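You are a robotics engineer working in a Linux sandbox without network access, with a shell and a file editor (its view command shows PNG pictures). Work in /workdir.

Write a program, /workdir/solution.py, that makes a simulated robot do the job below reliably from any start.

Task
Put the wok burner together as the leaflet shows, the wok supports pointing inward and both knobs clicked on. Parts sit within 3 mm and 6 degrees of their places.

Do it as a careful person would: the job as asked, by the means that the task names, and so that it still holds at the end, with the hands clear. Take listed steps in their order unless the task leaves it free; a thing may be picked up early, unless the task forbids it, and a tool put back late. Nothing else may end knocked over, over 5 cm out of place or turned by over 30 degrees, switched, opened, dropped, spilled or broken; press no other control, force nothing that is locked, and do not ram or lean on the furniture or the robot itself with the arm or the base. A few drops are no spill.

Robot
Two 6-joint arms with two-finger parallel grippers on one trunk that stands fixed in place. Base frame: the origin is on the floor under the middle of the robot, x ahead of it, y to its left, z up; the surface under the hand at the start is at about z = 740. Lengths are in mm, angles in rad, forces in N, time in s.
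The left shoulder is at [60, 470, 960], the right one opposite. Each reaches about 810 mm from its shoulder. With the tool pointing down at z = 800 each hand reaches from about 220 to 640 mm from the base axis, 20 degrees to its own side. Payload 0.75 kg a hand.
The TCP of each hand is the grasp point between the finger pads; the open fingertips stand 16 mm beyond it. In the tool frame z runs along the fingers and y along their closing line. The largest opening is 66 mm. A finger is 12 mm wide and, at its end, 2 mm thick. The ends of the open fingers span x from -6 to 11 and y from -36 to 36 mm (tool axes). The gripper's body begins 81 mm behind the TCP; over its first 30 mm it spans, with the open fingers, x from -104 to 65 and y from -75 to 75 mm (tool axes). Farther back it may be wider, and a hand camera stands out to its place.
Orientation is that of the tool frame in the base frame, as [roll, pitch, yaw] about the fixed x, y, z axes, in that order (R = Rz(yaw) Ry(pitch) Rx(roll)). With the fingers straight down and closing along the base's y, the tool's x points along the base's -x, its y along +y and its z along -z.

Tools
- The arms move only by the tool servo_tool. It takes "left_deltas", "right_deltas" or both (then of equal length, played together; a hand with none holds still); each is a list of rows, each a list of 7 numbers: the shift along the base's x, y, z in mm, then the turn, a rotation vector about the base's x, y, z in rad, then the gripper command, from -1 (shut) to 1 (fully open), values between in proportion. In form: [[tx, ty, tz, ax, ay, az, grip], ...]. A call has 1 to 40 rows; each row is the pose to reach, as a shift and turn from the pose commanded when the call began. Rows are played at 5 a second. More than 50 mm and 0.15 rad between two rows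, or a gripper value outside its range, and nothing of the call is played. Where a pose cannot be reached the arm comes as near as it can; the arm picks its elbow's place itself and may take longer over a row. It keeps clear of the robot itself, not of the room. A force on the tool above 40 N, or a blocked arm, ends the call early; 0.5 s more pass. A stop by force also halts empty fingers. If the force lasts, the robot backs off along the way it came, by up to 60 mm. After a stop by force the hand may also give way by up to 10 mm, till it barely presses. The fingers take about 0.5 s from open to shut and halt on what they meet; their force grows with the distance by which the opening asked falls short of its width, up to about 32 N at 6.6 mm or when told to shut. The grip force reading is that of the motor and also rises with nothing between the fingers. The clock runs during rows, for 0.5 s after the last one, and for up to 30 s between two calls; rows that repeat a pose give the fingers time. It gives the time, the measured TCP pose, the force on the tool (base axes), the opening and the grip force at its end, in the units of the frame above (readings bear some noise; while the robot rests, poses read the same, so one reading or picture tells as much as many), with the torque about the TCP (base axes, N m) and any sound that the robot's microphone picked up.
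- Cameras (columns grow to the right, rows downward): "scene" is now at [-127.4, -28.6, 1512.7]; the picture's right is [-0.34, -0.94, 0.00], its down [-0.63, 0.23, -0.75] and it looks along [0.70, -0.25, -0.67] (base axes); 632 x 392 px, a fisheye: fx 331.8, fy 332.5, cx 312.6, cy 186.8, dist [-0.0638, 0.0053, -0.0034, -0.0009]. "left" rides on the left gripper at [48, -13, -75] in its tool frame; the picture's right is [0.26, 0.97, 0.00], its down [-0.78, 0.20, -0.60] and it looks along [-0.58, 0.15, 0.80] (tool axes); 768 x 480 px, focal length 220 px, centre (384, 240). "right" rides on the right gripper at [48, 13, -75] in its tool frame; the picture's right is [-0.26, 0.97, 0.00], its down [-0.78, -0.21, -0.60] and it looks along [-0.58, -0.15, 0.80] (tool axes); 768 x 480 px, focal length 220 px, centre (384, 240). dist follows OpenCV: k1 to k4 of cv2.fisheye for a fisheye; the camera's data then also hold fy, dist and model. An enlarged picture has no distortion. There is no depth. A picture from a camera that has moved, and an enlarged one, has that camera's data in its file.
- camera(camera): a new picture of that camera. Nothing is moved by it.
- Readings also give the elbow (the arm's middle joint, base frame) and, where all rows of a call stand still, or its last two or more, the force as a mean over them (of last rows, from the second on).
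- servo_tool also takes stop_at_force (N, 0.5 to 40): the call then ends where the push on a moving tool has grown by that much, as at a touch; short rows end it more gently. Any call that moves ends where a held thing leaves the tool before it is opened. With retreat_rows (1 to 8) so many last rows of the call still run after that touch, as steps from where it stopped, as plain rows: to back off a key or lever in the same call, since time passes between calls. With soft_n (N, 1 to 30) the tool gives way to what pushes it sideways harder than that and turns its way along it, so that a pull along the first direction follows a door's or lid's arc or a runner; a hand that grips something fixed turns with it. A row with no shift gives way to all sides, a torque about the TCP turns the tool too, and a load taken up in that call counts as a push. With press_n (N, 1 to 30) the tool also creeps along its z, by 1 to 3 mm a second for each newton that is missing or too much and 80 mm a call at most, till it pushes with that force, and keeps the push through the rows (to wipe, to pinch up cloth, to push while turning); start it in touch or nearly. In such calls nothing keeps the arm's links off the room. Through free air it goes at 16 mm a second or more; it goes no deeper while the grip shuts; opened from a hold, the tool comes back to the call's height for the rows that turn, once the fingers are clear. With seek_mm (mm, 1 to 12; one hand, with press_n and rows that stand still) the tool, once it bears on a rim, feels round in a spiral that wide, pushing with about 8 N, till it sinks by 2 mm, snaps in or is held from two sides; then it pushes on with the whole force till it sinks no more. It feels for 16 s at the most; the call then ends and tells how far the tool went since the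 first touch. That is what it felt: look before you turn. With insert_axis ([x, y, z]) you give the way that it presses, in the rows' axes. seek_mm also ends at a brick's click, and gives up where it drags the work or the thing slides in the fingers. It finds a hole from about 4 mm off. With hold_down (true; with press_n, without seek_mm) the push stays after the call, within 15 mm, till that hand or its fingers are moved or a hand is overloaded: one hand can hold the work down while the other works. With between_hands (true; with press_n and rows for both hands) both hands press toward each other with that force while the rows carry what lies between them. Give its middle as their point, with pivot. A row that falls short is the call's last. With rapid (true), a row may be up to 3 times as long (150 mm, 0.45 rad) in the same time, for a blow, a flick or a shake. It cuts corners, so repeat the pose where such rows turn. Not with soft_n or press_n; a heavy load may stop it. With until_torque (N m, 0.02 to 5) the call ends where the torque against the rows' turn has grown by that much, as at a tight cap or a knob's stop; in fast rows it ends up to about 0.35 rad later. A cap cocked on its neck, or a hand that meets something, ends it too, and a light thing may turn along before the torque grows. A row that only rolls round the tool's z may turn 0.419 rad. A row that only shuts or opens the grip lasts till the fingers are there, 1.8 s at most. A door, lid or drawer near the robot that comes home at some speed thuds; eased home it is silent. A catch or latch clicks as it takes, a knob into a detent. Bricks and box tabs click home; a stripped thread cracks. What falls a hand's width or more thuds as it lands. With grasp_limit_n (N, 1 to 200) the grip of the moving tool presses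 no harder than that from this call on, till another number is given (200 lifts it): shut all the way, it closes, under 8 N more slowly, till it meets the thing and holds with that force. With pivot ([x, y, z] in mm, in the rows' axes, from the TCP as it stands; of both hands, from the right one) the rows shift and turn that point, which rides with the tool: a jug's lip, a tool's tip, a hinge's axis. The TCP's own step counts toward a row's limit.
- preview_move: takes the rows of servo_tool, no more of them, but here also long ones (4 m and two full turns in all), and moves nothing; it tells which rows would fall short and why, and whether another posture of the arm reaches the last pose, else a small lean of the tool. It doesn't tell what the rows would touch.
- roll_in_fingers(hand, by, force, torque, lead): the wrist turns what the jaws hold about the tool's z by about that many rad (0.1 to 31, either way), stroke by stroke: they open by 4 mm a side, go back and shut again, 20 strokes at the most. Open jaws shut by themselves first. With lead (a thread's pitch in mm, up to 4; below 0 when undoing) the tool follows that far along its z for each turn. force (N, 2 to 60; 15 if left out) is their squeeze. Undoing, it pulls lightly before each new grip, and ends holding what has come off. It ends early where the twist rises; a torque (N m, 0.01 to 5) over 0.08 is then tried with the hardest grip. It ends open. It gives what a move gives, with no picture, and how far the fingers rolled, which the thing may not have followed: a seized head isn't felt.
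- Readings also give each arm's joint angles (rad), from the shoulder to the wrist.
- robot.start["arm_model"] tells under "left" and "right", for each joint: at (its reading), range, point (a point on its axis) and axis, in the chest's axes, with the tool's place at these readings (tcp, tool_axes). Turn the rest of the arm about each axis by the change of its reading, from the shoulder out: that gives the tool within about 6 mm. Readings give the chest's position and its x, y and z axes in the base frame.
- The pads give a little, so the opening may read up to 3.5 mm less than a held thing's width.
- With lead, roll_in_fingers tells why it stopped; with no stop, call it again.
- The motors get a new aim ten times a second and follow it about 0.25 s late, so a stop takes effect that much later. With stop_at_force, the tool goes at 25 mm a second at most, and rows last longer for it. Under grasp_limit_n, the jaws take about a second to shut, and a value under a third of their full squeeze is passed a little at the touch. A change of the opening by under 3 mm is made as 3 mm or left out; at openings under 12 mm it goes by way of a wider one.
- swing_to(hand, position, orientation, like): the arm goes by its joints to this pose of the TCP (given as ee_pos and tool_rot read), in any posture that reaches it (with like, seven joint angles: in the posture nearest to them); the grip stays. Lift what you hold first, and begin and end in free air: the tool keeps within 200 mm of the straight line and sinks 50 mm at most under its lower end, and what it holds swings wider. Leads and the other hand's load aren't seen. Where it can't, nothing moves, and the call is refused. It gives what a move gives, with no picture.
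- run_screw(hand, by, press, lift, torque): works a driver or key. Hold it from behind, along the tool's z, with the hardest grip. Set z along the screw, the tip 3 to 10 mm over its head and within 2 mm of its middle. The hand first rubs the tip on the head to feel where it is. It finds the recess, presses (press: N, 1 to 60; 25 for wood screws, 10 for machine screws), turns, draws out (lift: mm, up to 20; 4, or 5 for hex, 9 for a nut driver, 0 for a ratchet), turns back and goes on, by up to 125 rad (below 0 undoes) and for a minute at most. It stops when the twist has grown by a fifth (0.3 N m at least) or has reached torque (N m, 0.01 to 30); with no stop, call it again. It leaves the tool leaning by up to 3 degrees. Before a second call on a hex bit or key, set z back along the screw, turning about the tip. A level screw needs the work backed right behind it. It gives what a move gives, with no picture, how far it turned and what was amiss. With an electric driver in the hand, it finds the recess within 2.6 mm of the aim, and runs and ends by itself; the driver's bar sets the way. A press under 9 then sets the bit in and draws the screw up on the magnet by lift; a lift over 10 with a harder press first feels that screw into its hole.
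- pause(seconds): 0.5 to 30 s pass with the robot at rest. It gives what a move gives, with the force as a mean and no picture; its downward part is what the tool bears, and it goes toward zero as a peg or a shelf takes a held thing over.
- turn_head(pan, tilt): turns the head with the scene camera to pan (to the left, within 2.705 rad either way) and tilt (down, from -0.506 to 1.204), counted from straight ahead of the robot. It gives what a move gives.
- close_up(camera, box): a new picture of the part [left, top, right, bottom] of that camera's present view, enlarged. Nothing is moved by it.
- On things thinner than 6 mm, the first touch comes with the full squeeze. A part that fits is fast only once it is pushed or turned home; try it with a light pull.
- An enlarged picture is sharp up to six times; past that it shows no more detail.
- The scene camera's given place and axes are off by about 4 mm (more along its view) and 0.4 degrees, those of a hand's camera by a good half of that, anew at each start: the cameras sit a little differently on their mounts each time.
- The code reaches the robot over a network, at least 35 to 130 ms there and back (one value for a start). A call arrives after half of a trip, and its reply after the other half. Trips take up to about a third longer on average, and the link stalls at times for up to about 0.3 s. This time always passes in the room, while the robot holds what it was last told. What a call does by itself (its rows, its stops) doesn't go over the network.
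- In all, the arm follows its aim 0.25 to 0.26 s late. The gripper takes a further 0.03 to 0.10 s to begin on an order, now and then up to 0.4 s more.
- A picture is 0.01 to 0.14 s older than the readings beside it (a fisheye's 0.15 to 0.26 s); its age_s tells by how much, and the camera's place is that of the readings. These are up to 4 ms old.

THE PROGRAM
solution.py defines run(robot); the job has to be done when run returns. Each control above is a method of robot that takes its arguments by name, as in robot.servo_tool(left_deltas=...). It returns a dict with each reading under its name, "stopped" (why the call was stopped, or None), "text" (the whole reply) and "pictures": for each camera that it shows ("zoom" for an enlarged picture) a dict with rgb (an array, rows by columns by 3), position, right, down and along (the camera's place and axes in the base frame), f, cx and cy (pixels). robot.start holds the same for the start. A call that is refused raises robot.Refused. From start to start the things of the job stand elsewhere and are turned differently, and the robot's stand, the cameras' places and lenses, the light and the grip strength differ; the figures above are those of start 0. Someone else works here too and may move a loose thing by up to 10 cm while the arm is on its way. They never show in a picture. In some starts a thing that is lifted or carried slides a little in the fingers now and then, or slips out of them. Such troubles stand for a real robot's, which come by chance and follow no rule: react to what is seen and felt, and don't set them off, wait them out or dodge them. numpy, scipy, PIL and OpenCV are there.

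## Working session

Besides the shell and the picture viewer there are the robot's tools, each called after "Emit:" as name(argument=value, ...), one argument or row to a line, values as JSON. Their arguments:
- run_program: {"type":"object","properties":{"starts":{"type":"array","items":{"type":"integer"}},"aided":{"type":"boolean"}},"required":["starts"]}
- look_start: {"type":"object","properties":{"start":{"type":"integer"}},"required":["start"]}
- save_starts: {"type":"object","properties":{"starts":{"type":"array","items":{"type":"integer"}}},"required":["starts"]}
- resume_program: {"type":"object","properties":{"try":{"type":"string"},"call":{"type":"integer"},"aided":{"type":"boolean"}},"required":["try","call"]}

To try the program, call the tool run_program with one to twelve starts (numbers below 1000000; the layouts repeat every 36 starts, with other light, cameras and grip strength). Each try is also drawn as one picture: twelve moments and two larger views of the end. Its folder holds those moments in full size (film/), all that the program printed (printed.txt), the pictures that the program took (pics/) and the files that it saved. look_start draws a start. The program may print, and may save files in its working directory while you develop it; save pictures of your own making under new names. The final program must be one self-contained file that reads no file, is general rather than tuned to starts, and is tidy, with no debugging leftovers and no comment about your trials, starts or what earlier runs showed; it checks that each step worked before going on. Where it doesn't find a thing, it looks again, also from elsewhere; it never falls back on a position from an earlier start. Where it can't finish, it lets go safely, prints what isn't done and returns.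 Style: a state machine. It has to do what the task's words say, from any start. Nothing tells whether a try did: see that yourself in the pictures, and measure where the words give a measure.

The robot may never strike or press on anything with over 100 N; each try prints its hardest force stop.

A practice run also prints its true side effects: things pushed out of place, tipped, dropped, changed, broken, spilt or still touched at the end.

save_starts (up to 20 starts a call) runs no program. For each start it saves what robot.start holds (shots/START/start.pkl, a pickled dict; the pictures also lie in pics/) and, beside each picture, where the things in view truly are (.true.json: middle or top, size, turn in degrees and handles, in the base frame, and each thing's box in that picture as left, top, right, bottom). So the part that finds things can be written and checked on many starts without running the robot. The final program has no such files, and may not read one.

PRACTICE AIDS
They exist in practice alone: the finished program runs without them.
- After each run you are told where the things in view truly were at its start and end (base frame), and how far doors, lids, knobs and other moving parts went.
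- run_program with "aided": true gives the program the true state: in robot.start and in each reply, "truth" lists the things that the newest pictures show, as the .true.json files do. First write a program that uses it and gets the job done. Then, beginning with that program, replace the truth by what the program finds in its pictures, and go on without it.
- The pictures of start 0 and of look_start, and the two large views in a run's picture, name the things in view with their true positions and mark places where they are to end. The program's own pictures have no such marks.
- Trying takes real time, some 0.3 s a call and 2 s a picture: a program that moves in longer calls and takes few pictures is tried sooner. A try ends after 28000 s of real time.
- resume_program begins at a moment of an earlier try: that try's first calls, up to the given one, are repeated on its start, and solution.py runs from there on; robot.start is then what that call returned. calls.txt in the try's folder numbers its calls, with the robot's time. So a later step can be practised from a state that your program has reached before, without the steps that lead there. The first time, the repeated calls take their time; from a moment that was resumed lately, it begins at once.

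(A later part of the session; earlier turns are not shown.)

```bash
cd /workdir && cat src/a_geom.py src/b_shape.py src/c_vision.py
```

```text
import collections
import contextlib
import dataclasses
import functools
import itertools
import math

import cv2
import numpy as np
from scipy.spatial import ConvexHull
from scipy.spatial.transform import Rotation

cv2.setNumThreads(1)

UP = np.array([0.0, 0.0, 1.0])
DEG = math.pi / 180


# ---------------------------------------------------------------- rigid motions

def rot(vector):
    return cv2.Rodrigues(np.asarray(vector, float))[0]


def rotvec(matrix):
    return Rotation.from_matrix(matrix[:3, :3]).as_rotvec()


def pose(place=(0, 0, 0), turn=np.eye(3)):
    """A rigid motion, or one for each of many turns."""
    T = np.zeros(np.shape(turn)[:-2] + (4, 4))
    T[..., :3, :3], T[..., :3, 3], T[..., 3, 3] = turn, place, 1
    return T


def upright(x, y, z, yaw=0.0):
    return pose((x, y, z), rot(UP * yaw))


def inv(T):
    return pose(-T[:3, :3].T @ T[:3, 3], T[:3, :3].T)


def apply(T, points):
    return np.asarray(points, float) @ T[:3, :3].T + T[:3, 3]


def shifted(T, shift):
    T = T.copy()
    T[..., :3, 3] += shift
    return T


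def twist(pivot, shift, turn):
    """The motion that turns about the pivot and then shifts."""
    R = rot(turn)
    return pose(pivot - R @ pivot + shift, R)


def norm(v):
    return float(np.linalg.norm(v))


def unit(v):
    v = np.asarray(v, float)
    return v / np.maximum(np.linalg.norm(v, axis=-1, keepdims=True), 1e-12)


def wrap(angle, period=2 * math.pi):
    return (angle + period / 2) % period - period / 2


def yaw_of(T):
    return math.atan2(T[1, 0] - T[0, 1], T[0, 0] + T[1, 1])


def angle_between(a, b):
    return math.atan2(norm(np.cross(a, b)), float(np.dot(a, b)))


def turn_onto(a, b):
    """The shortest rotation vector that takes direction a onto b."""
    return unit(np.cross(a, b)) * angle_between(a, b)


# ---------------------------------------------------------------- shapes

BLUE, BRASS, RED, BLACK, STEEL, WHITE, GREY = range(7)


class Shape:
    """A rigid body made of convex blocks and of bodies turned about upright axes."""

    def __init__(self, step=2.0, faint=False):
        self.step = step
        self.faint = faint                 # coloured like the table, so known by its edges alone
        self.edges = np.zeros((0, 13))     # point, tangent, the two face normals, paint
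        self.cones = np.zeros((0, 7))      # x, y, r0, z0, r1, z1, paint
        self.planes = []                   # the faces of each block
        self.extent = 0.0                  # how far it reaches from its origin

    def _add_edges(self, points, tangents, first, second, paint):
        columns = [np.broadcast_to(c, points.shape) for c in (points, tangents, first, second)]
        self.edges = np.vstack([self.edges, np.c_[np.hstack(columns), np.full(len(points), paint)]])

    def block(self, corners, paint, drawn=True):
        corners = np.asarray(corners, float)
        hull = ConvexHull(corners)
        self.extent = max(self.extent, *np.linalg.norm(corners, axis=1))
        self.planes.append(np.unique(hull.equations.round(5), axis=0))
        for i, neighbours in enumerate(hull.neighbors if drawn else ()):
            for k, j in enumerate(neighbours):
                first, second = hull.equations[[i, j], :3]
                if j > i and first @ second < 0.999:
                    a, b = corners[np.delete(hull.simplices[i], k)]
                    count = int(norm(b - a) / self.step)
                    along = (np.arange(count)[:, None] + 0.5) / max(count, 1)
                    self._add_edges(a + along * (b - a), unit(b - a), first, second, paint)
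        return self

    def box(self, xs, ys, zs, paint, at=np.eye(4), bevel=0.0, drawn=True):
        corners = np.array(list(itertools.product(xs, ys, zs)), float)
        if bevel:
            inward = np.sign(corners.mean(0) - corners) * bevel
            corners = np.vstack([corners + inward * (1 - axis) for axis in np.eye(3)])
        return self.block(apply(at, corners), paint, drawn)

    def turned(self, profile, paint, x=0.0, y=0.0):
        """The profile lists (radius, height) upward along the outside."""
        profile = np.array(profile, float)
        self.extent = max(self.extent, *np.linalg.norm(profile, axis=1) + math.hypot(x, y))
        run = unit(np.diff(profile, axis=0))
        normals = np.c_[run[:, 1], -run[:, 0]]
        for a, b in zip(profile, profile[1:]):
            self.cones = np.vstack([self.cones, [x, y, *a, *b, paint]])
        closed = np.allclose(profile[0], profile[-1])
        for i in range(0 if closed else 1, len(profile) - 1):
            radius, z = profile[i]
            count = int(np.clip(2 * math.pi * radius / self.step, 20, 180))
            angles = np.arange(count) * 2 * math.pi / count
            out = np.c_[np.cos(angles), np.sin(angles), np.zeros(count)]
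            faces = [out * n[0] + UP * n[1] for n in (normals[i - 1], normals[i])]
            self._add_edges(out * radius + [x, y, z], np.cross(UP, out), *faces, paint)
        return self

    def outline(self, eye):
        """Points on the contours as seen from the eye, before any hiding.

        Gives points, tangents, outward directions, paints and which are silhouettes."""
        e = self.edges
        sight = unit(eye - e[:, :3])
        first, second = (sight * e[:, 6:9]).sum(1), (sight * e[:, 9:12]).sum(1)
        sharp = (e[:, 6:9] * e[:, 9:12]).sum(1) < 0.8
        rim = first * second < 0
        keep = rim | (sharp & (np.minimum(first, second) > 0.1))
        rows = [np.c_[e[keep, :6], e[keep, 6:9] + e[keep, 9:12], e[keep, 12], rim[keep]]]
        for x, y, r0, z0, r1, z1, paint in self.cones:
            length = math.hypot(r1 - r0, z1 - z0)
            count = int(length / self.step)
            far = math.hypot(eye[0] - x, eye[1] - y)
            if z1 <= z0 or count == 0 or far < 1e-6:
                continue
            cosine = (r0 + (r1 - r0) * (eye[2] - z0) / (z1 - z0)) / far
            if abs(cosine) >= 1:
                continue
            along = (np.arange(count)[:, None] + 0.5) / count
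            for side in (-1, 1):
                angle = math.atan2(eye[1] - y, eye[0] - x) + side * math.acos(cosine)
                out = np.array([math.cos(angle), math.sin(angle), 0.0])
                a, b = out * r0 + [x, y, z0], out * r1 + [x, y, z1]
                rest = np.r_[(b - a) / length, out, paint, 1]
                rows.append(np.c_[a + along * (b - a), np.tile(rest, (count, 1))])
        rows = np.vstack(rows)
        return rows[:, :3], rows[:, 3:6], rows[:, 6:9], rows[:, 9].astype(int), rows[:, 10] > 0

    def first_hit(self, eye, points):
        """How far each ray from the eye gets, as a share of the way to its point."""
        ray = points - eye
        hit = np.full(len(points), np.inf)
        with np.errstate(divide="ignore", invalid="ignore"):
            for planes in self.planes:
                rate = ray @ planes[:, :3].T
                share = -(planes[:, :3] @ eye + planes[:, 3]) / rate
                enter = np.where(rate < 0, share, 0).max(1)
                leave = np.where(rate >= 0, share, np.inf).min(1)
                hit = np.where((enter < leave) & (enter > 0), np.minimum(hit, enter), hit)
            if len(self.cones):
                x, y, r0, z0, r1, z1, _ = self.cones.T
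                dx, dy, dz = ray.T[:, :, None]
                ex, ey = eye[0] - x, eye[1] - y
                flat = z0 == z1
                slope = np.where(flat, 0, (r1 - r0) / (z1 - z0))
                at_eye = r0 + slope * (eye[2] - z0)
                a = dx * dx + dy * dy - (slope * dz) ** 2
                b = dx * ex + dy * ey - slope * dz * at_eye
                root = np.sqrt(b * b - a * (ex * ex + ey * ey - at_eye ** 2))
                for share in ((-b - root) / a, (-b + root) / a):
                    z = eye[2] + share * dz
                    ok = ~flat & (share > 0) & ((z - z0) * (z - z1) <= 0)
                    hit = np.minimum(hit, np.where(ok, share, np.inf).min(1))
                share = (z0 - eye[2]) / dz
                radius = np.hypot(ex + share * dx, ey + share * dy)
                ok = flat & (share > 0) & ((radius - r0) * (radius - r1) <= 0)
                hit = np.minimum(hit, np.where(ok, share, np.inf).min(1))
        return hit


# ---------------------------------------------------------------- pictures

def ramp(x, low, high):
    return np.clip((x - low) / (high - low), 0, 1)


def likeness(rgb, paint):
    """How much each colour, taken relative to the table's, looks like the paint (0 to 1)."""
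    r, g, b = np.moveaxis(np.log(rgb + 0.04), -1, 0)
    light = (r + g + b) / 3
    cold, ruddy = b - (r + g) / 2, r - g
    plain = ramp(np.abs(cold - 0.15), 0.55, 0.35) * ramp(np.abs(ruddy + 0.04), 0.35, 0.2)
    if paint == BLUE:
        return ramp(b - r, 0.18, 0.38) * ramp(light, -0.2, -0.45)
    if paint == BRASS:
        return ramp(-cold, 0.2, 0.5) * ramp(ruddy, 0.6, 0.45)
    if paint == RED:
        return ramp(ruddy, 0.12, 0.3) * ramp(g - b, 0.5, 0.3)
    if paint == BLACK:
        return ramp(light, -0.85, -1.25) * ramp(np.abs(cold - 0.1), 0.65, 0.4) * ramp(ruddy, 0.45, 0.3)
    if paint == WHITE:
        return plain * ramp(light, -1.0, -0.6)
    return plain * ramp(light, -1.7, -1.2)


class View:
    """One picture, with its camera's pose as the robot reads it."""

    def __init__(self, picture, white):
        self.image = picture["rgb"].astype(np.float32) / np.asarray(white, np.float32)
        axes = np.array([picture["right"], picture["down"], picture["along"]], float).T
        self.pose = pose(picture["position"], Rotation.from_matrix(axes).as_matrix())
        self.f = picture["f"]
        self.centre = np.array([picture["cx"], picture["cy"]]) - 0.5
        self.dist = picture.get("dist") if picture.get("model") == "fisheye" else None
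        self.size = np.array(self.image.shape[1::-1])
        self.blurred, self.maps = {}, {}
        self.clear = np.ones(self.image.shape[:2], np.float32)

    @property
    def eye(self):
        return self.pose[:3, 3]

    def project(self, points):
        q = (np.asarray(points, float) - self.eye) @ self.pose[:3, :3]
        flat = q[..., :2] / np.maximum(q[..., 2:], 1.0)
        if self.dist is not None:
            radius = np.linalg.norm(flat, axis=-1, keepdims=True) + 1e-9
            angle = np.arctan(radius)
            flat *= angle / radius * np.polyval([*self.dist[::-1], 1], angle ** 2)
        return flat * self.f + self.centre

    def rays(self, pixels):
        flat = (np.asarray(pixels, float) - self.centre) / self.f
        return np.concatenate([flat, np.ones_like(flat[..., :1])], -1) @ self.pose[:3, :3].T

    def on_plane(self, pixels, z):
        rays = self.rays(pixels)
        return self.eye + rays * (z - self.eye[2]) / rays[..., 2:]

    def shows(self, pixels, margin=0):
        return ((pixels >= margin) & (pixels <= self.size - 1 - margin)).all(-1)

    def sample(self, pixels, blur=0.7):
        if blur not in self.blurred:
            self.blurred[blur] = cv2.GaussianBlur(self.image, (0, 0), blur)
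        grid = np.ascontiguousarray(pixels, np.float32)
        return cv2.remap(self.blurred[blur], grid, None, cv2.INTER_LINEAR, borderMode=cv2.BORDER_REPLICATE)

    def screen(self, bodies):
        """Notes which pixels the bodies cover."""
        width, height = self.size // 4
        pixels = np.stack(np.meshgrid(np.arange(width), np.arange(height)), -1).reshape(-1, 2) * 4 + 1.5
        rays = unit(self.rays(pixels))
        clear = np.ones(len(pixels), np.float32)
        for shape, T in bodies:
            near = np.linalg.norm(np.cross(rays, T[:3, 3] - self.eye), axis=1) < shape.extent
            clear[near] *= shape.first_hit(apply(inv(T), self.eye), apply(inv(T), self.eye + 2000 * rays[near])) > 1
        self.clear *= cv2.resize(cv2.erode(clear.reshape(height, width), None), tuple(map(int, self.size)))

    def map(self, paint, blur):
        """The likeness to a paint or, with none, the strength of edges by twice their direction."""
        blur = 2 ** (round(2 * math.log2(max(blur, 0.7))) / 2)
        if (paint, blur) not in self.maps:
            if paint is None:
                logs = np.log(cv2.GaussianBlur(self.image, (0, 0), max(0.8, blur / 3)) + 0.1)
                slope = (cv2.Sobel(logs, -1, 1, 0) + 1j * cv2.Sobel(logs, -1, 0, 1)) / 8 * max(1.2, blur / 3)
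                doubled = (slope ** 2).mean(2)
                doubled = doubled / (np.abs(doubled) + 0.015 ** 2)
                plane = np.dstack([doubled.real, doubled.imag])
            else:
                plane = likeness(cv2.GaussianBlur(self.image, (0, 0), 0.7), paint)
            self.maps[paint, blur] = cv2.GaussianBlur(plane.astype(np.float32), (0, 0), blur)
        return self.maps[paint, blur]


def lookup(plane, pixels):
    """Values at a table of pixels; nought outside the picture."""
    return cv2.remap(plane, np.ascontiguousarray(pixels, np.float32), None, cv2.INTER_LINEAR)


class Contour:
    """The visible contour points of some bodies in one view, and the picture's edges near them."""

    def __init__(self, view, bodies, screens=(), creases=False):
        eye = view.eye
        pieces = []
        for shape, T in bodies:
            points, tangents, outward, paints, rims = shape.outline(apply(inv(T), eye))
            pieces.append((apply(T, points), tangents @ T[:3, :3].T, outward @ T[:3, :3].T, paints, rims))
        points, tangents, outward, paints, rims = map(np.concatenate, zip(*pieces))
        normals = np.cross(tangents, unit(points - eye))
        keep = (np.linalg.norm(normals, axis=1) > 0.2) & view.shows(view.project(points), 3)
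        keep &= ((points - eye) @ view.pose[:3, 2] > 15) & (rims | creases)
        normals = unit(normals) * np.sign((normals * outward).sum(1) + 1e-9)[:, None]
        points, normals, paints, rims, outward = (a[keep] for a in (points, normals, paints, rims, outward))
        probes = points + 0.25 * np.where(rims[:, None], normals, unit(outward))
        keep = np.ones(len(points), bool)
        for number, (shape, T) in enumerate((*screens, *bodies)):
            back = inv(T)
            hits = shape.first_hit(apply(back, eye), apply(back, probes[keep]))
            if number >= len(screens) and not shape.faint:
                rims[keep] &= np.isinf(hits)
            keep[keep] = hits > 1
        self.view = view
        self.points, self.normals, self.paints, self.rims = (a[keep] for a in (points, normals, paints, rims))
        self.pixels = view.project(self.points)
        plane = self.normals @ view.pose[:3, :2]
        self.across = unit(plane)
        self.gain = view.f / np.linalg.norm(plane, axis=1) / ((self.points - eye) @ view.pose[:3, 2])

    def search(self, reach, count=3):
        """Looks across the contour for edges, up to reach pixels away; keeps the likeliest."""
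        if not len(self.points):
            self.offsets = self.merits = np.zeros((0, count))
            return self
        stride = 1 if reach <= 14 else 2 if reach <= 32 else 4
        steps = np.arange(-int(reach / stride) - 4, int(reach / stride) + 5) * stride
        grid = self.pixels[:, None] + steps[None, :, None] * self.across[:, None]
        side = self.across[:, None, ::-1] * [1.5 * stride, -1.5 * stride]
        line = sum(self.view.sample(grid + k * side, 0.7 * stride) for k in (-1, 0, 1)) / 3
        slope = np.linalg.norm(line[:, 2:] - line[:, :-2], axis=2)
        level = np.linalg.norm(line[:, 1:-1], axis=2) + 0.25
        before, here, after = slope[:, 1:-3], slope[:, 2:-2], slope[:, 3:-1]
        merit = ramp(here / level[:, 2:-2], 0.015, 0.09) * ((here >= before) & (here > after))
        for paint in np.unique(self.paints):
            rows = self.paints == paint
            like = likeness(line[rows], paint)
            outside = np.minimum(like[:, 6:], like[:, 5:-1])
            if paint == BLACK:
                like = likeness(0.65 * line[rows], paint)      # it may have a sheen
            inside = np.maximum(like[:, :-6], like[:, 1:-5])
            if paint in (BLUE, BRASS, RED, BLACK):
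                fits = np.where(self.rims[rows, None], inside * (1 - 0.8 * outside), 0.6 * inside * outside)
            else:
                fits = 0.2 + 0.8 * inside if paint == STEEL else inside
            if paint == BLACK:            # where it shines, it is still darker than what lies behind it
                rise = np.log((line[rows, 6:] + 0.04) / (line[rows, :-6] + 0.04)).max(2)
                dim = likeness(0.45 * line[rows, :-6], paint) * ramp(rise, 0.12, 0.35)
                fits = np.maximum(fits, dim * self.rims[rows, None])
            merit[rows] *= fits
        merit *= self.view.shows(grid[:, 3:-3], 2)
        places = steps[3:-3] + stride * 0.5 * (before - after) / np.minimum(before - 2 * here + after, -1e-6)
        best = np.argsort(-merit * (1 - 0.3 * np.abs(steps[3:-3]) / reach), axis=1)[:, :count]
        self.offsets = np.take_along_axis(places, best, 1)
        self.merits = np.take_along_axis(merit, best, 1)
        return self

    def jacobian(self, pivot):
        """Pixels across the contour for a shift of the bodies and a turn about the pivot."""
        return np.c_[self.normals, np.cross(self.points - pivot, self.normals)] * self.gain[:, None]


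def agreement(offsets, merits, expected, width):
    """For each contour point the edge that agrees best with the expected offset, and its weight."""
    weights = merits / (1 + ((offsets - expected[:, None]) / width) ** 2) ** 2
    best = weights.argmax(1)[:, None]
    return np.take_along_axis(offsets, best, 1)[:, 0], np.take_along_axis(weights, best, 1)[:, 0]


def scan(view, shape, poses, span, step):
    """Slides each pose level by up to span; gives the one that fits the picture best, and its score."""
    marks = np.arange(-int(span / step), int(span / step) + 1) * step
    shifts = np.array([(x, y, 0.0) for x in marks for y in marks if math.hypot(x, y) <= span + step / 2])
    best, top = poses[0], 0.0
    for T in poses:
        contour = Contour(view, [(shape, T)], creases=shape.faint)
        rows = np.flatnonzero(contour.paints != STEEL)
        rows = rows[::len(rows) // 150 + 1]
        if len(rows) < 12:
            continue
        points, across, paint = contour.points[rows], contour.across[rows], contour.paints[rows[0]]
        blur = 0.45 * step * float(np.median(contour.gain))
        pixels = view.project(points + shifts[:, None])
        weights = lookup(view.clear, pixels)
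        if shape.faint:
            doubled = np.c_[across[:, 0] ** 2 - across[:, 1] ** 2, 2 * across[:, 0] * across[:, 1]]
            merits = (lookup(view.map(None, blur), pixels) * doubled).sum(2)
        else:
            plane, aside = view.map(paint, blur), across * (1 + 1.6 * blur)
            merits = lookup(plane, pixels - aside) * (1 - lookup(plane, pixels + aside))
        scores = (merits * weights).sum(1) / np.maximum(weights.sum(1), 0.6 * len(rows))
        if scores.max() > top:
            best, top = shifted(T, shifts[scores.argmax()]), float(scores.max())
    return best, top


Match = collections.namedtuple("Match", "motion information quality count")


def fit(view, bodies, pivot, covariance, reaches, screens=(), motion=np.eye(4)):
    """Moves the bodies until their contours lie on the picture's edges.

    The covariance is that of their shift and their turn about the pivot; each reach (mm) is one round's."""
    prior = np.linalg.inv(covariance)
    faint, step = bodies[0][0].faint, bodies[0][0].step
    for reach in reaches:
        contour = Contour(view, [(shape, motion @ T) for shape, T in bodies], screens, faint or reach < 1.3)
        if len(contour.points) < 8:
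            return Match(motion, np.zeros((6, 6)), 0.0, 0)
        gain = float(np.median(contour.gain))
        contour.search(max(reach * gain, 3))
        centre = apply(motion, pivot)
        J, gone, x = contour.jacobian(centre), np.r_[centre - pivot, rotvec(motion)], np.zeros(6)
        for width in np.maximum(np.geomspace(0.7, 0.2, 6) * reach * gain, 0.8):
            offsets, weights = agreement(contour.offsets, contour.merits, J @ x, width)
            weights = weights * step / 5 / (0.4 * width ** 2 + (0.05 * gain) ** 2)
            information = J.T @ (J * weights[:, None])
            x = np.linalg.solve(information + prior, J.T @ (weights * offsets) - prior @ gone)
        motion = twist(centre, x[:3], x[3:]) @ motion
    judged = contour.rims | faint
    weights = agreement(contour.offsets, contour.merits, J @ x, max(0.7 * gain, 1.5))[1]
    return Match(motion, information, float(weights[judged].sum() / max(judged.sum(), 22)), int(judged.sum()))


def search(view, bodies, pivot, covariance, starts, screens=(), keep=4):
    """Fits roughly from each of the starting motions and finely from the likeliest; gives the best match."""
    def fit_from(start, reaches):
        match = fit(view, [(shape, start @ T) for shape, T in bodies], apply(start, pivot), covariance, reaches, screens)
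        return match._replace(motion=match.motion @ start)

    def judged(match):
        return match._replace(quality=match.quality * min(match.count / usual, 1))     # a pose that hides itself proves little

    rough = [fit_from(start, (3.5,)) for start in starts]
    usual = max(0.7 * np.median([match.count for match in rough]), 1)
    likeliest = sorted(map(judged, rough), key=lambda match: -match.quality)[:keep]
    return max((judged(fit_from(match.motion, (2.5, 1.2, 0.8))) for match in likeliest), key=lambda match: match.quality)


def spread(level, height, tilt, yaw):
    """A covariance for a shift (mm) and a turn (degrees)."""
    return np.diag(np.array([level, level, height, tilt * DEG, tilt * DEG, yaw * DEG]) ** 2)
```

```bash
cd /workdir && cat src/d_parts.py src/e_arm.py
```

```text
# ---------------------------------------------------------------- the parts (mm, z up from their feet)

POST, PEG_FOOT, RAIL_TOP = 90.0, 71.5, 25.0
STEM_X, STEM_Y, KNOB_FOOT = -124.0, 34.0, 33.5
PIN_CIRCLE, PIN_FOOT = 46.0, 38.9
PLATFORM_FRONT, PLATFORM_TOP = 183.0, 101.0


def frame_shape():
    s = Shape(3.0)
    for k in range(4):
        side = upright(0, 0, 0, k * math.pi / 2)
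        corner = side @ upright(POST, POST, 0, math.pi / 4)
        s.box((-10.75, 10.75), (-10.75, 10.75), (1.2, 71.3), BLUE, corner, bevel=1.0)
        s.box((-5.95, 5.95), (-5.95, 5.95), (70, 90), BLUE, corner)
        s.box((84.1, 95.9), (-88, 88), (14, 24.8), BLUE, side)
        s.box((87.5, 93.5), (-6, 6), (24, 34), BLUE, side, drawn=False)
    s.box((-112, 88), (-6.5, 6.5), (13.9, 24.3), BLUE)
    s.box((-6.2, 6.2), (-88, 88), (13.9, 24.3), BLUE)
    s.turned([(8.9, 24), (8.9, 55.3), (6.9, 57.3), (0, 57.3)], BRASS)
    s.box((-137.8, -110.3), (-54.8, 54.8), (0, 31.3), BRASS, bevel=1.8)
    for y in (-STEM_Y, STEM_Y):
        s.turned([(3.5, 31), (3.5, 46.2), (2.5, 47.2), (0, 47.2)], STEEL, STEM_X, y)
    return s


def finger_shape(gap, grown=0.0):
    s = Shape(2.0)
    g = grown
    for side in (-1, 1):
        def at(rows):
            return [(x, side * (gap / 2 + y), z) for x, y, z in rows]
        tip = [(x, y, 16 + g) for x in (-1.5 - g, 8.4 + g) for y in (0, 1.2 + g)]
        neck = [(x, y, -45) for x in (-21.2 - g, 22 + g) for y in (4.75, 22.7 + g)]
        bulge = [(21 + (10 + g) * math.cos(a), y, -54 + (10 + g) * math.sin(a))
                 for a in np.arange(8) * math.pi / 4 for y in (4, 24)]
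        s.block(at(tip + neck), BLACK)
        s.block(at(bulge + [(-22, 4, -45), (-26, 4, -60), (-26, 24, -60)]), BLACK, drawn=False)
        s.block(at(itertools.product((-24, 24), (4, 26), (-58, -85))), BLACK, drawn=False)
    return s


def cap_shape(radius):
    return Shape(1.5).turned([(0, 0), (radius - 0.1, 0), (radius - 0.1, 17.8), (radius + 2, 17.8), (radius + 2, 23.4),
                              (radius + 0.5, 24.9), (0, 24.9)], BRASS)


def knob_shape(paint):
    return Shape(1.5).turned([(0, 0), (15.7, 0), (15.7, 20.1), (13.8, 22), (0, 22)], paint)


def support_shape():
    """The arm points along -x."""
    s = Shape(1.5).turned([(0, 0), (15, 0), (15, 32.5), (13.5, 34), (0, 34)], BLACK)
    corners = (-12, 20.2), (-12, 33.9), (-64, 27.6), (-64, 21.2)
    return s.block([(x, y, z) for y in (-4.25, 4.25) for x, z in corners], BLACK)


def head_shape():
    s = Shape(2.0).turned([(0, 0), (16, 0), (16, 38), (0, 38)], BLACK)
    s.turned([(8, 38), (8, 53.4), (6.5, 54.9), (0, 54.9)], STEEL)
    for k in range(6):
        spoke = upright(0, 0, 0, k * math.pi / 3)
        x, y, _ = apply(spoke, (PIN_CIRCLE, 0, 0))
        s.box((10, 40), (-5.6, 5.6), (27.7, 37.6), BLACK, spoke)
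        s.turned([(0, 28.8), (11, 28.8), (11, 38), (0, 38)], BLACK, x, y)
        s.turned([(6, 38), (6, 53.4), (4.5, 54.9), (0, 54.9)], STEEL, x, y)
    return s


def pan_shape():
    return Shape(3.0, True).turned([(9.7, 0), (72, 0), (78, 18), (74.9, 18), (69, 2.9), (9.7, 2.9), (9.7, 0)], WHITE)


def ring_shape():
    return Shape(3.0, True).turned([(84.5, 0), (87, 0), (87, 60), (84.5, 60), (84.5, 0)], GREY)


def leaflet_shape():
    """An A3 board that leans back, seen from the middle of its foot."""
    s = Shape(8.0, True).box((0, 4), (-210, 210), (0, 297), WHITE, pose(turn=rot((0, 23 * DEG, 0))))
    return s.box((20, 130), (-200, 200), (0, 40), WHITE, drawn=False)


def surroundings_shape():
    """What to keep clear of round the worktop, seen from the frame: the wall, the side table and its load."""
    s = Shape().box((460, 520), (-700, 700), (0, 600), WHITE, drawn=False)
    s.box((10, 460), (-800, -538), (0, 128), WHITE, drawn=False)
    return s.box((110, 460), (-800, -620), (0, 350), WHITE, drawn=False)


def platform_shape():
    """The robot's own platform and the feet of its arms, seen from the base axis at the worktop's height."""
    s = Shape().box((0, PLATFORM_FRONT), (-700, 700), (0, PLATFORM_TOP), BLACK, drawn=False)
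    for y in (-470, 470):
        s.turned([(85, 0), (85, 145), (63, 145), (63, 185), (48, 185), (48, 290), (0, 290)], BLACK, 60, y)
    return s


@dataclasses.dataclass(eq=False)
class Kind:
    name: str
    shape: Shape
    count: int = 1
    height: float = 0.0
    radius: float = 0.0       # of the circle that it takes up on the table
    turns: int = 0            # how often it looks the same in a full turn; 0 if round
    entry: float = 0.0        # how high above its seat it meets what takes it
    weight: float = 0.0       # N
    width: float = 0.0        # between the fingers
    holds: tuple = ()         # ways to grip it: at what height, and how far beyond the TCP
    wall: float = 0.0         # the radius of the wall that is gripped, if it is not taken across its middle
    slant: float = 0.0        # of that wall
    tumbles: tuple = ()       # how it may come to lie after a fall: degrees about x, then about y
    axes: tuple = (0, 180)    # the headings (degrees) at which it is then gripped

    def yaws(self, step):
        period = 2 * math.pi / self.turns if self.turns else step
        return np.arange(round(period / step)) * step

    def heights(self, T):
        """Its lowest and its highest point at a pose."""
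        z = apply(T, self.shape.edges[:, :3])[:, 2]
        return z.min(), z.max()

    def rests(self):
        """The poses in which it can lie on a level surface, with its middle over the origin. The first is upright."""
        turns = Rotation.from_euler("xy", [(0, 0), *self.tumbles], degrees=True).as_matrix()
        poses = [pose(turn=R) @ pose(-UP * self.height / 2) for R in turns]
        return [shifted(T, -UP * self.heights(T)[0]) for T in poses]


FRAME = Kind("frame", frame_shape(), height=90, radius=145, turns=1)
LEAFLET = Kind("leaflet", leaflet_shape(), height=275, radius=250, turns=1)
SURROUNDINGS = Kind("surroundings", surroundings_shape(), radius=800)
PLATFORM = Kind("platform", platform_shape(), radius=800)
PAN = Kind("drip pan", pan_shape(), 1, 18, 78, 0, 32.3, 1.0, 3, ((13, 9.5),), wall=74.5, slant=21 * DEG)
HEAD = Kind("burner head", head_shape(), 1, 55, 57, 6, 29.3, 1.8, 16, ((51, 9.5),), tumbles=((39.6, 0),), axes=(90, 270))
LARGE_CAP = Kind("large cap", cap_shape(15), 1, 25, 17, 0, 16, 0.5, 34, ((20, 4), (21, 11)), tumbles=((0, 83), (0, 180)))
SMALL_CAP = Kind("small cap", cap_shape(11), 6, 25, 13, 0, 16, 0.3, 26, ((20, 4), (21, 11)), tumbles=((0, 83), (0, 180)))
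RING = Kind("wind ring", ring_shape(), 1, 60, 87, 0, 10, 1.5, 2.5, ((49, 4),), wall=85.7)
SUPPORT = Kind("wok support", support_shape(), 4, 34, 65, 1, 18, 0.7, 30, ((24, 4), (28, 11)),
               tumbles=((0, -23), (90, -10), (-90, -10), (180, 0)), axes=(0, 180, 80, 100, 260, 280))
RED_KNOB, BLACK_KNOB = (Kind(name, knob_shape(paint), 1, 22, 16, 0, 14, 0.1, 31, ((12, 7.5), (16, 11)), tumbles=((0, 90),))
                        for name, paint in (("red knob", RED), ("black knob", BLACK)))
CAPS, KNOBS = (LARGE_CAP, SMALL_CAP), (RED_KNOB, BLACK_KNOB)
SNUG = (SUPPORT, *KNOBS)
STEPS = (PAN, HEAD, LARGE_CAP, SMALL_CAP, RING, SUPPORT, RED_KNOB, BLACK_KNOB)    # in the leaflet's order


class Thing:
    def __init__(self, kind, T):
        self.kind, self.pose = kind, T
        self.seat = None                  # the number of its seat, once it is in place
        self.drawn = None, None           # its heights as last drawn into a relief

    @property
    def middle(self):
        return apply(self.pose, UP * self.kind.height / 2)

    @property
    def stands(self):
        return self.pose[2, 2] > 0.98

    @property
    def body(self):
        return self.kind.shape, self.pose

    def bounds(self, margin):
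        """Points round it, to aim a camera by."""
        radius, angles = self.kind.radius + margin, np.arange(8) * math.pi / 4
        return apply(self.pose, [(radius * math.cos(a), radius * math.sin(a), z)
                                 for a in angles for z in (-margin / 2, self.kind.height + margin / 2)])


# ---------------------------------------------------------------- the arms

SIDES = ("left", "right")

# How far a joint trails its command (rad): by its own weight, by friction, and by friction under that weight.
SAG = np.array([0, 19.5, 7.0, 0, 0, 0]) * 1e-3
FRICTION = np.array([3.0, 8.0, 6.5, 2.5, 4.5, 3.0]) * 1e-3
DRAG = np.array([0, 10.0, 1.5, 0, 0, 0]) * 1e-3
STIFFNESS = np.array([40, 120, 250, 15, 37, 8]) * 1e3            # N mm per rad
UNSTRAINED = np.array([1, 0.3, 0.5, 1, 1, 1])                    # the share of the friction that may stay wound up
LEEWAY = np.array([150, 35, 100, 150, 120, 150]) * 1e-3          # rad to keep from the joints' limits

# How wrong the six joints (rad) and the place of the arm's foot (mm) may be read, and how that drifts at rest and on the move.
MISREADING = np.array([0.015, 0.009, 0.009, 0.042, 0.032, 0.042, 8, 8, 3])
CREEP = np.repeat([0.0005, 0.001, 0.35], 3)
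DRIFT = np.repeat([0.002, 0.003, 0.7], 3)


def spin(angle, axis):
    """Rotation matrices about x, y or z (axis 0, 1 or 2) for an array of angles."""
    i, j = (axis + 1) % 3, (axis + 2) % 3
    R = np.zeros(np.shape(angle) + (3, 3))
    R[..., axis, axis] = 1
    R[..., i, i] = R[..., j, j] = np.cos(angle)
    R[..., j, i] = np.sin(angle)
    R[..., i, j] = -R[..., j, i]
    return R


def tool_turn(heading, lean, slant=0.0):
    """Fingers down, leaning toward the heading; the camera looks that way from behind them."""
    return spin(heading, 2) @ spin(slant, 0) @ spin(math.pi - np.asarray(lean), 1)


class Chain:
    """An arm's geometry. Joints: waist, shoulder, elbow, forearm roll, wrist bend, tool roll."""

    def __init__(self, start, side):
        model = start["arm_model"][side]
        points = np.array(model["point"]) + start["chest position"]
        upper = points[3] - points[1]
        self.shoulder = points[1]
        self.upper, self.fore = norm(upper), norm(points[5] - points[3])
        self.hand = norm(np.array(model["tcp"]) + start["chest position"] - points[5])
        self.crook = angle_between(upper, UP) - model["at"][1]
        self.limits = np.array(model["range"])[[0, 1, 3, 4, 5, 6]]

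    def _links(self, q):
        q = np.moveaxis(q, -1, 0)
        waist = spin(q[0], 2)
        elbow = self.shoulder + (waist @ spin(q[1] + self.crook, 1))[..., 2] * self.upper
        fore = waist @ spin(q[1] + q[2], 1)
        wrist = elbow + fore[..., 2] * self.fore
        rolled = fore @ spin(q[3], 2)
        R = rolled @ spin(q[4], 1) @ spin(q[5], 2)
        axes = UP, waist[..., 1], waist[..., 1], fore[..., 2], rolled[..., 1], R[..., 2]
        return pose(wrist + R[..., 2] * self.hand, R), axes, (self.shoulder, self.shoulder, elbow, wrist, wrist, wrist)

    def forward(self, q):
        return self._links(q)[0]

    def jacobian(self, q, point):
        """The shift of a point that rides with the tool, and its turn, for each joint."""
        axes, pivots = map(np.array, self._links(q)[1:])
        return np.vstack([np.cross(axes, point - pivots).T, axes.T])

    def load(self, q):
        """The share of the arm's own weight that bears on each joint."""
        _, shoulder, elbow, roll, bend, _ = np.moveaxis(q, -1, 0)
        fore = np.sin(shoulder + elbow) * (1 + 0.25 * np.cos(bend)) + 0.25 * np.cos(shoulder + elbow) * np.sin(bend) * np.cos(roll)
        return np.multiply.outer(np.sin(shoulder + self.crook), [0, 1, 0, 0, 0, 0]) + np.multiply.outer(fore, [0, 0.6, 1, 0, 0, 0])

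    def inverse(self, T):
        """Joints for one pose or many, and the millimetres of reach that are left."""
        R = T[..., :3, :3]
        x, y, z = np.moveaxis(T[..., :3, 3] - R[..., 2] * self.hand - self.shoulder, -1, 0)
        wanted = np.sqrt(x * x + y * y + z * z)
        far = np.clip(wanted, 40, self.upper + self.fore - 2)
        rise = np.arctan2(np.hypot(x, y), z)
        upper = rise - np.arccos((far ** 2 + self.upper ** 2 - self.fore ** 2) / (2 * far * self.upper))
        fore = rise + np.arccos((far ** 2 + self.fore ** 2 - self.upper ** 2) / (2 * far * self.fore))
        waist, shoulder = np.arctan2(y, x), upper - self.crook
        W = np.swapaxes(spin(waist, 2) @ spin(fore, 1), -1, -2) @ R
        q = [waist, shoulder, fore - shoulder, np.arctan2(W[..., 1, 2], W[..., 0, 2]),
             np.arccos(np.clip(W[..., 2, 2], -1, 1)), np.arctan2(W[..., 2, 1], -W[..., 2, 0])]
        return np.stack(q, -1), self.upper + self.fore - wanted


class Blocked(Exception):
    """A move ended early, or far from its aim."""


class Arm:
    """Moves one arm by its joints, leading each by its lag, and keeps track of how its readings err."""

    def __init__(self, robot, side):
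        self.robot, self.side = robot, side
        self.chain = Chain(robot.start, side)
        self.heard = ""
        self.note(robot.start)
        self.command = self.joints
        self.opening = 66.0                           # as commanded
        self.way = np.zeros(6)                        # the sense in which each joint moved last
        self.burden = 0.0, np.zeros(3)                # the weight that it bears, and where (tool axes)
        self.trim = np.zeros(6)                       # lag beyond the usual, with this burden
        self.errors = np.zeros(6)                     # true minus read joint angles
        self.offset = np.zeros(3)                     # the same for the place of its foot
        self.doubt = np.diag(MISREADING ** 2)         # the covariance of both
        self.shunned = []                             # postures in which it was blocked
        self.home = pose((260, self.chain.shoulder[1] * 1.02, 1040), tool_turn(0, 10 * DEG))
        self.parked = False

    def note(self, reply):
        turn = Rotation.from_euler("xyz", reply[self.side + "_tool_rot"]).as_matrix()
        self.read = pose(reply[self.side + "_ee_pos"], turn)
        self.gap = reply[self.side + "_finger_gap"]
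        self.force = np.array(reply[self.side + "_force"])
        self.flipped = reply[self.side + "_joint angles"][5] < 0
        self.heard += reply["text"]

    @property
    def joints(self):
        return self.chain.inverse(self.read)[0]

    @property
    def tool(self):
        """Where the tool is believed to be."""
        return self.tool_at(self.joints)

    def tool_at(self, q):
        return shifted(self.chain.forward(q + self.errors), self.offset)

    def solve(self, T):
        return self.chain.inverse(shifted(T, -self.offset))[0] - self.errors

    def jacobian(self, point):
        """The shift of a point that rides with the tool, and its turn, for each joint and each shift of the foot."""
        return np.c_[self.chain.jacobian(self.joints + self.errors, point - self.offset), np.eye(6)[:, :3]]

    def strain(self, T):
        """A cost that grows near the end of the reach, a joint's limit or a straight wrist."""
        q, spare = self.chain.inverse(shifted(T, -self.offset))
        q -= self.errors
        room = (np.minimum(q - self.chain.limits[:, 0], self.chain.limits[:, 1] - q) / LEEWAY).min(-1)
        bend = q[..., 4]
        cost = (3 * ramp(spare, 45, 10) ** 2 + 3 * ramp(bend, 0.65, 0.25) ** 2 + 3 * ramp(room, 3.3, 1) ** 2
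                + 0.25 * q[..., 3] ** 2 + 0.12 * q[..., 5] ** 2)
        for posture in self.shunned:
            cost = cost + 5 * (np.abs(q - posture).max(-1) < 0.2)
        return np.where((spare > 5) & (bend > 0.25) & (room > 1) & (np.abs(q[..., 3]) < 1.9), cost, np.inf)

    def overload(self, T, weight):
        """A cost that grows as the shoulder nears the most that it can lift."""
        reach = np.linalg.norm(T[..., :2, 3] - self.chain.shoulder[:2], axis=-1)
        load = self.chain.load(self.chain.inverse(T)[0])[..., 1] + weight * reach / 3000
        return 12 * np.maximum((load - 1.72) / 0.18, 0) ** 3

    def bear(self, weight, point=np.zeros(3)):
        self.burden, self.trim = (weight, point), np.zeros(6)

    def lag(self, q, way):
        load, (weight, point) = self.chain.load(q), self.burden
        droop = self.chain.jacobian(q, apply(self.chain.forward(q), point))[2] * weight / STIFFNESS
        return way * (FRICTION + DRAG * np.abs(load)) - SAG * load + droop + self.trim

    def heed(self, reply):
        """Takes in the reply to a move."""
        self.note(reply)
        trace_reply(self, reply)  # dev
        if "commanded pose is now the measured one" in reply["text"]:
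            self.command, self.way = self.joints, np.zeros(6)
        if reply["stopped"] or "out of reach" in reply["text"]:
            raise Blocked(reply["stopped"] or "out of reach")

    def swing(self, T):
        """Swings through free air to a pose as read, after which the commanded pose is known."""
        angles = Rotation.from_matrix(T[:3, :3]).as_euler("xyz")
        q = self.chain.inverse(T)[0]
        reply = self.robot.swing_to(hand=self.side, position=T[:3, 3].tolist(), orientation=angles.tolist(),
                                    like=np.insert(q, 2, 0).tolist())
        self.command, self.way = q, np.zeros(6)
        self.heed(reply)

    def swing_home(self):
        self.swing(self.home)
        self.parked = True

    def retreat(self):
        """Rises clear of whatever has stopped it. Short of its aim it knows its command only roughly, till it swings."""
        self.shunned.append(self.joints)
        self.trim, self.doubt = np.zeros(6), self.doubt + np.diag((MISREADING / 3) ** 2)
        if self.flipped:
            return self.swing(self.home)
        with contextlib.suppress(Blocked):
            self.glide(shifted(self.tool, UP * 60), 8.0)
        try:
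            self.swing(self.chain.forward(self.joints - [0, 0.06, 0, 0, 0, 0]))
        except self.robot.Refused:
            self.swing(self.home)

    def rows_between(self, a, b):
        """Joint positions after a, up to b, no farther apart than two rows may be."""
        A, B = self.chain.forward(a), self.chain.forward(b)
        if norm(B[:3, 3] - A[:3, 3]) < 48 and norm(rotvec(B @ inv(A))) < 0.145:
            return [b]
        return self.rows_between(a, (a + b) / 2) + self.rows_between((a + b) / 2, b)

    def play(self, commands):
        """Plays joint commands, one a row."""
        grip = float(np.clip(self.opening / 33 - 1, -1, 1))
        path = [q for a, b in zip([self.command, *commands], commands) for q in self.rows_between(a, b)]
        self.parked = False
        while path:
            origin, rows = self.chain.forward(self.command), []
            while path and len(rows) < 40 and (not rows or norm(rows[-1][3:6]) < 2.4):
                self.command = path.pop(0)
                T = self.chain.forward(self.command)
                rows.append([*(T[:3, 3] - origin[:3, 3]).tolist(), *rotvec(T @ inv(origin)).tolist(), grip])
            self.heed(self.robot.servo_tool(**{self.side + "_deltas": rows}))

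    def track(self, aims):
        """Leads the joints through the aims, and tells by how much they fell short of the last."""
        start = reached = self.joints
        command, commands = self.command, []
        for aim in aims:
            moving = np.abs(aim - reached) > 0.0005
            self.way = np.where(moving, np.sign(aim - reached), self.way)
            reached = np.where(moving, aim, reached)
            command = np.where(reached != start, reached + self.lag(reached, self.way), command)
            commands.append(command)
        self.play(commands)
        log_move(self, start, reached, len(aims))  # dev
        return reached - self.joints

    def follow(self, corners, speed=40.0):
        """Goes through the given joint positions at about speed millimetres a row, easing off and in."""
        corners = [self.joints, *corners]
        dense = [corners[0]]
        for a, b in zip(corners, corners[1:]):
            count = int(np.abs(b - a).max() / 0.03) + 1
            dense += [a + (b - a) * (k + 1) / count for k in range(count)]
        poses = self.chain.forward(np.array(dense))
        steps = [max(norm(B[:3, 3] - A[:3, 3]), 330 * norm(rotvec(B @ inv(A))), 130 * np.abs(b - a).max())
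                 for A, B, a, b in zip(poses, poses[1:], dense, dense[1:])]
        length = np.cumsum([0, *steps])
        for count in itertools.count(1):
            paces = np.minimum(1, 0.3 * np.minimum(np.arange(count, 0, -1), np.arange(1, count + 1)))
            if paces.sum() * speed >= length[-1]:
                break
        marks = np.cumsum(paces) / paces.sum() * length[-1]
        self.track(np.array([np.interp(marks, length, column) for column in np.array(dense).T]).T)
        if norm(self.read[:3, 3] - poses[-1][:3, 3]) > 20 or self.flipped:
            raise Blocked("fell short")

    def line(self, start, end):
        """Joint positions along a straight move of the tool. Where the wrist would straighten, it stays as it is."""
        turn, shift = rotvec(end @ inv(start)), end[:3, 3] - start[:3, 3]
        count = int(max(norm(shift) / 8, norm(turn) / 0.04)) + 1
        path, stiff = [self.solve(start)], False
        for share in (np.arange(count) + 1) / count:
            q = self.solve(twist(start[:3, 3], shift * share, turn * share) @ start)
            stiff = stiff or q[4] < min(0.2, path[-1][4])
            path.append(np.clip(np.r_[q[:3], path[-1][3:]] if stiff else q, *(self.chain.limits + [0.02, -0.02]).T))
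        return path

    def glide(self, goal, speed=10.0):
        self.follow(self.line(self.tool, goal), speed)

    def nudge(self, goal, pace=2.0, free=False):
        """A short, slow move. One through free air also shows how much the joints lag."""
        start, aim = self.joints, self.solve(goal)
        count = int(norm(goal[:3, 3] - self.tool[:3, 3]) / pace) + 1
        short = self.track([start + (aim - start) * (k + 1) / count for k in range(count)])
        if free:
            self.trim = np.clip(self.trim + 0.3 * np.clip(short, -0.012, 0.012), -0.008, 0.008)

    def push(self, force, point, rows=4):
        """Adds a force (N, base axes) at a point to what the tool exerts."""
        step = self.jacobian(point)[:3, :6].T @ force / STIFFNESS
        self.play([self.command + step * (k + 1) / rows for k in range(rows)])

    def ease(self):
        """Takes any push off the tool, without moving it."""
        q = self.joints
        self.play([np.clip(self.command, q + self.lag(q, -UNSTRAINED), q + self.lag(q, UNSTRAINED))])

    def fingers(self, opening, rows=3):
        self.opening = opening
        self.play([self.command] * rows)
```

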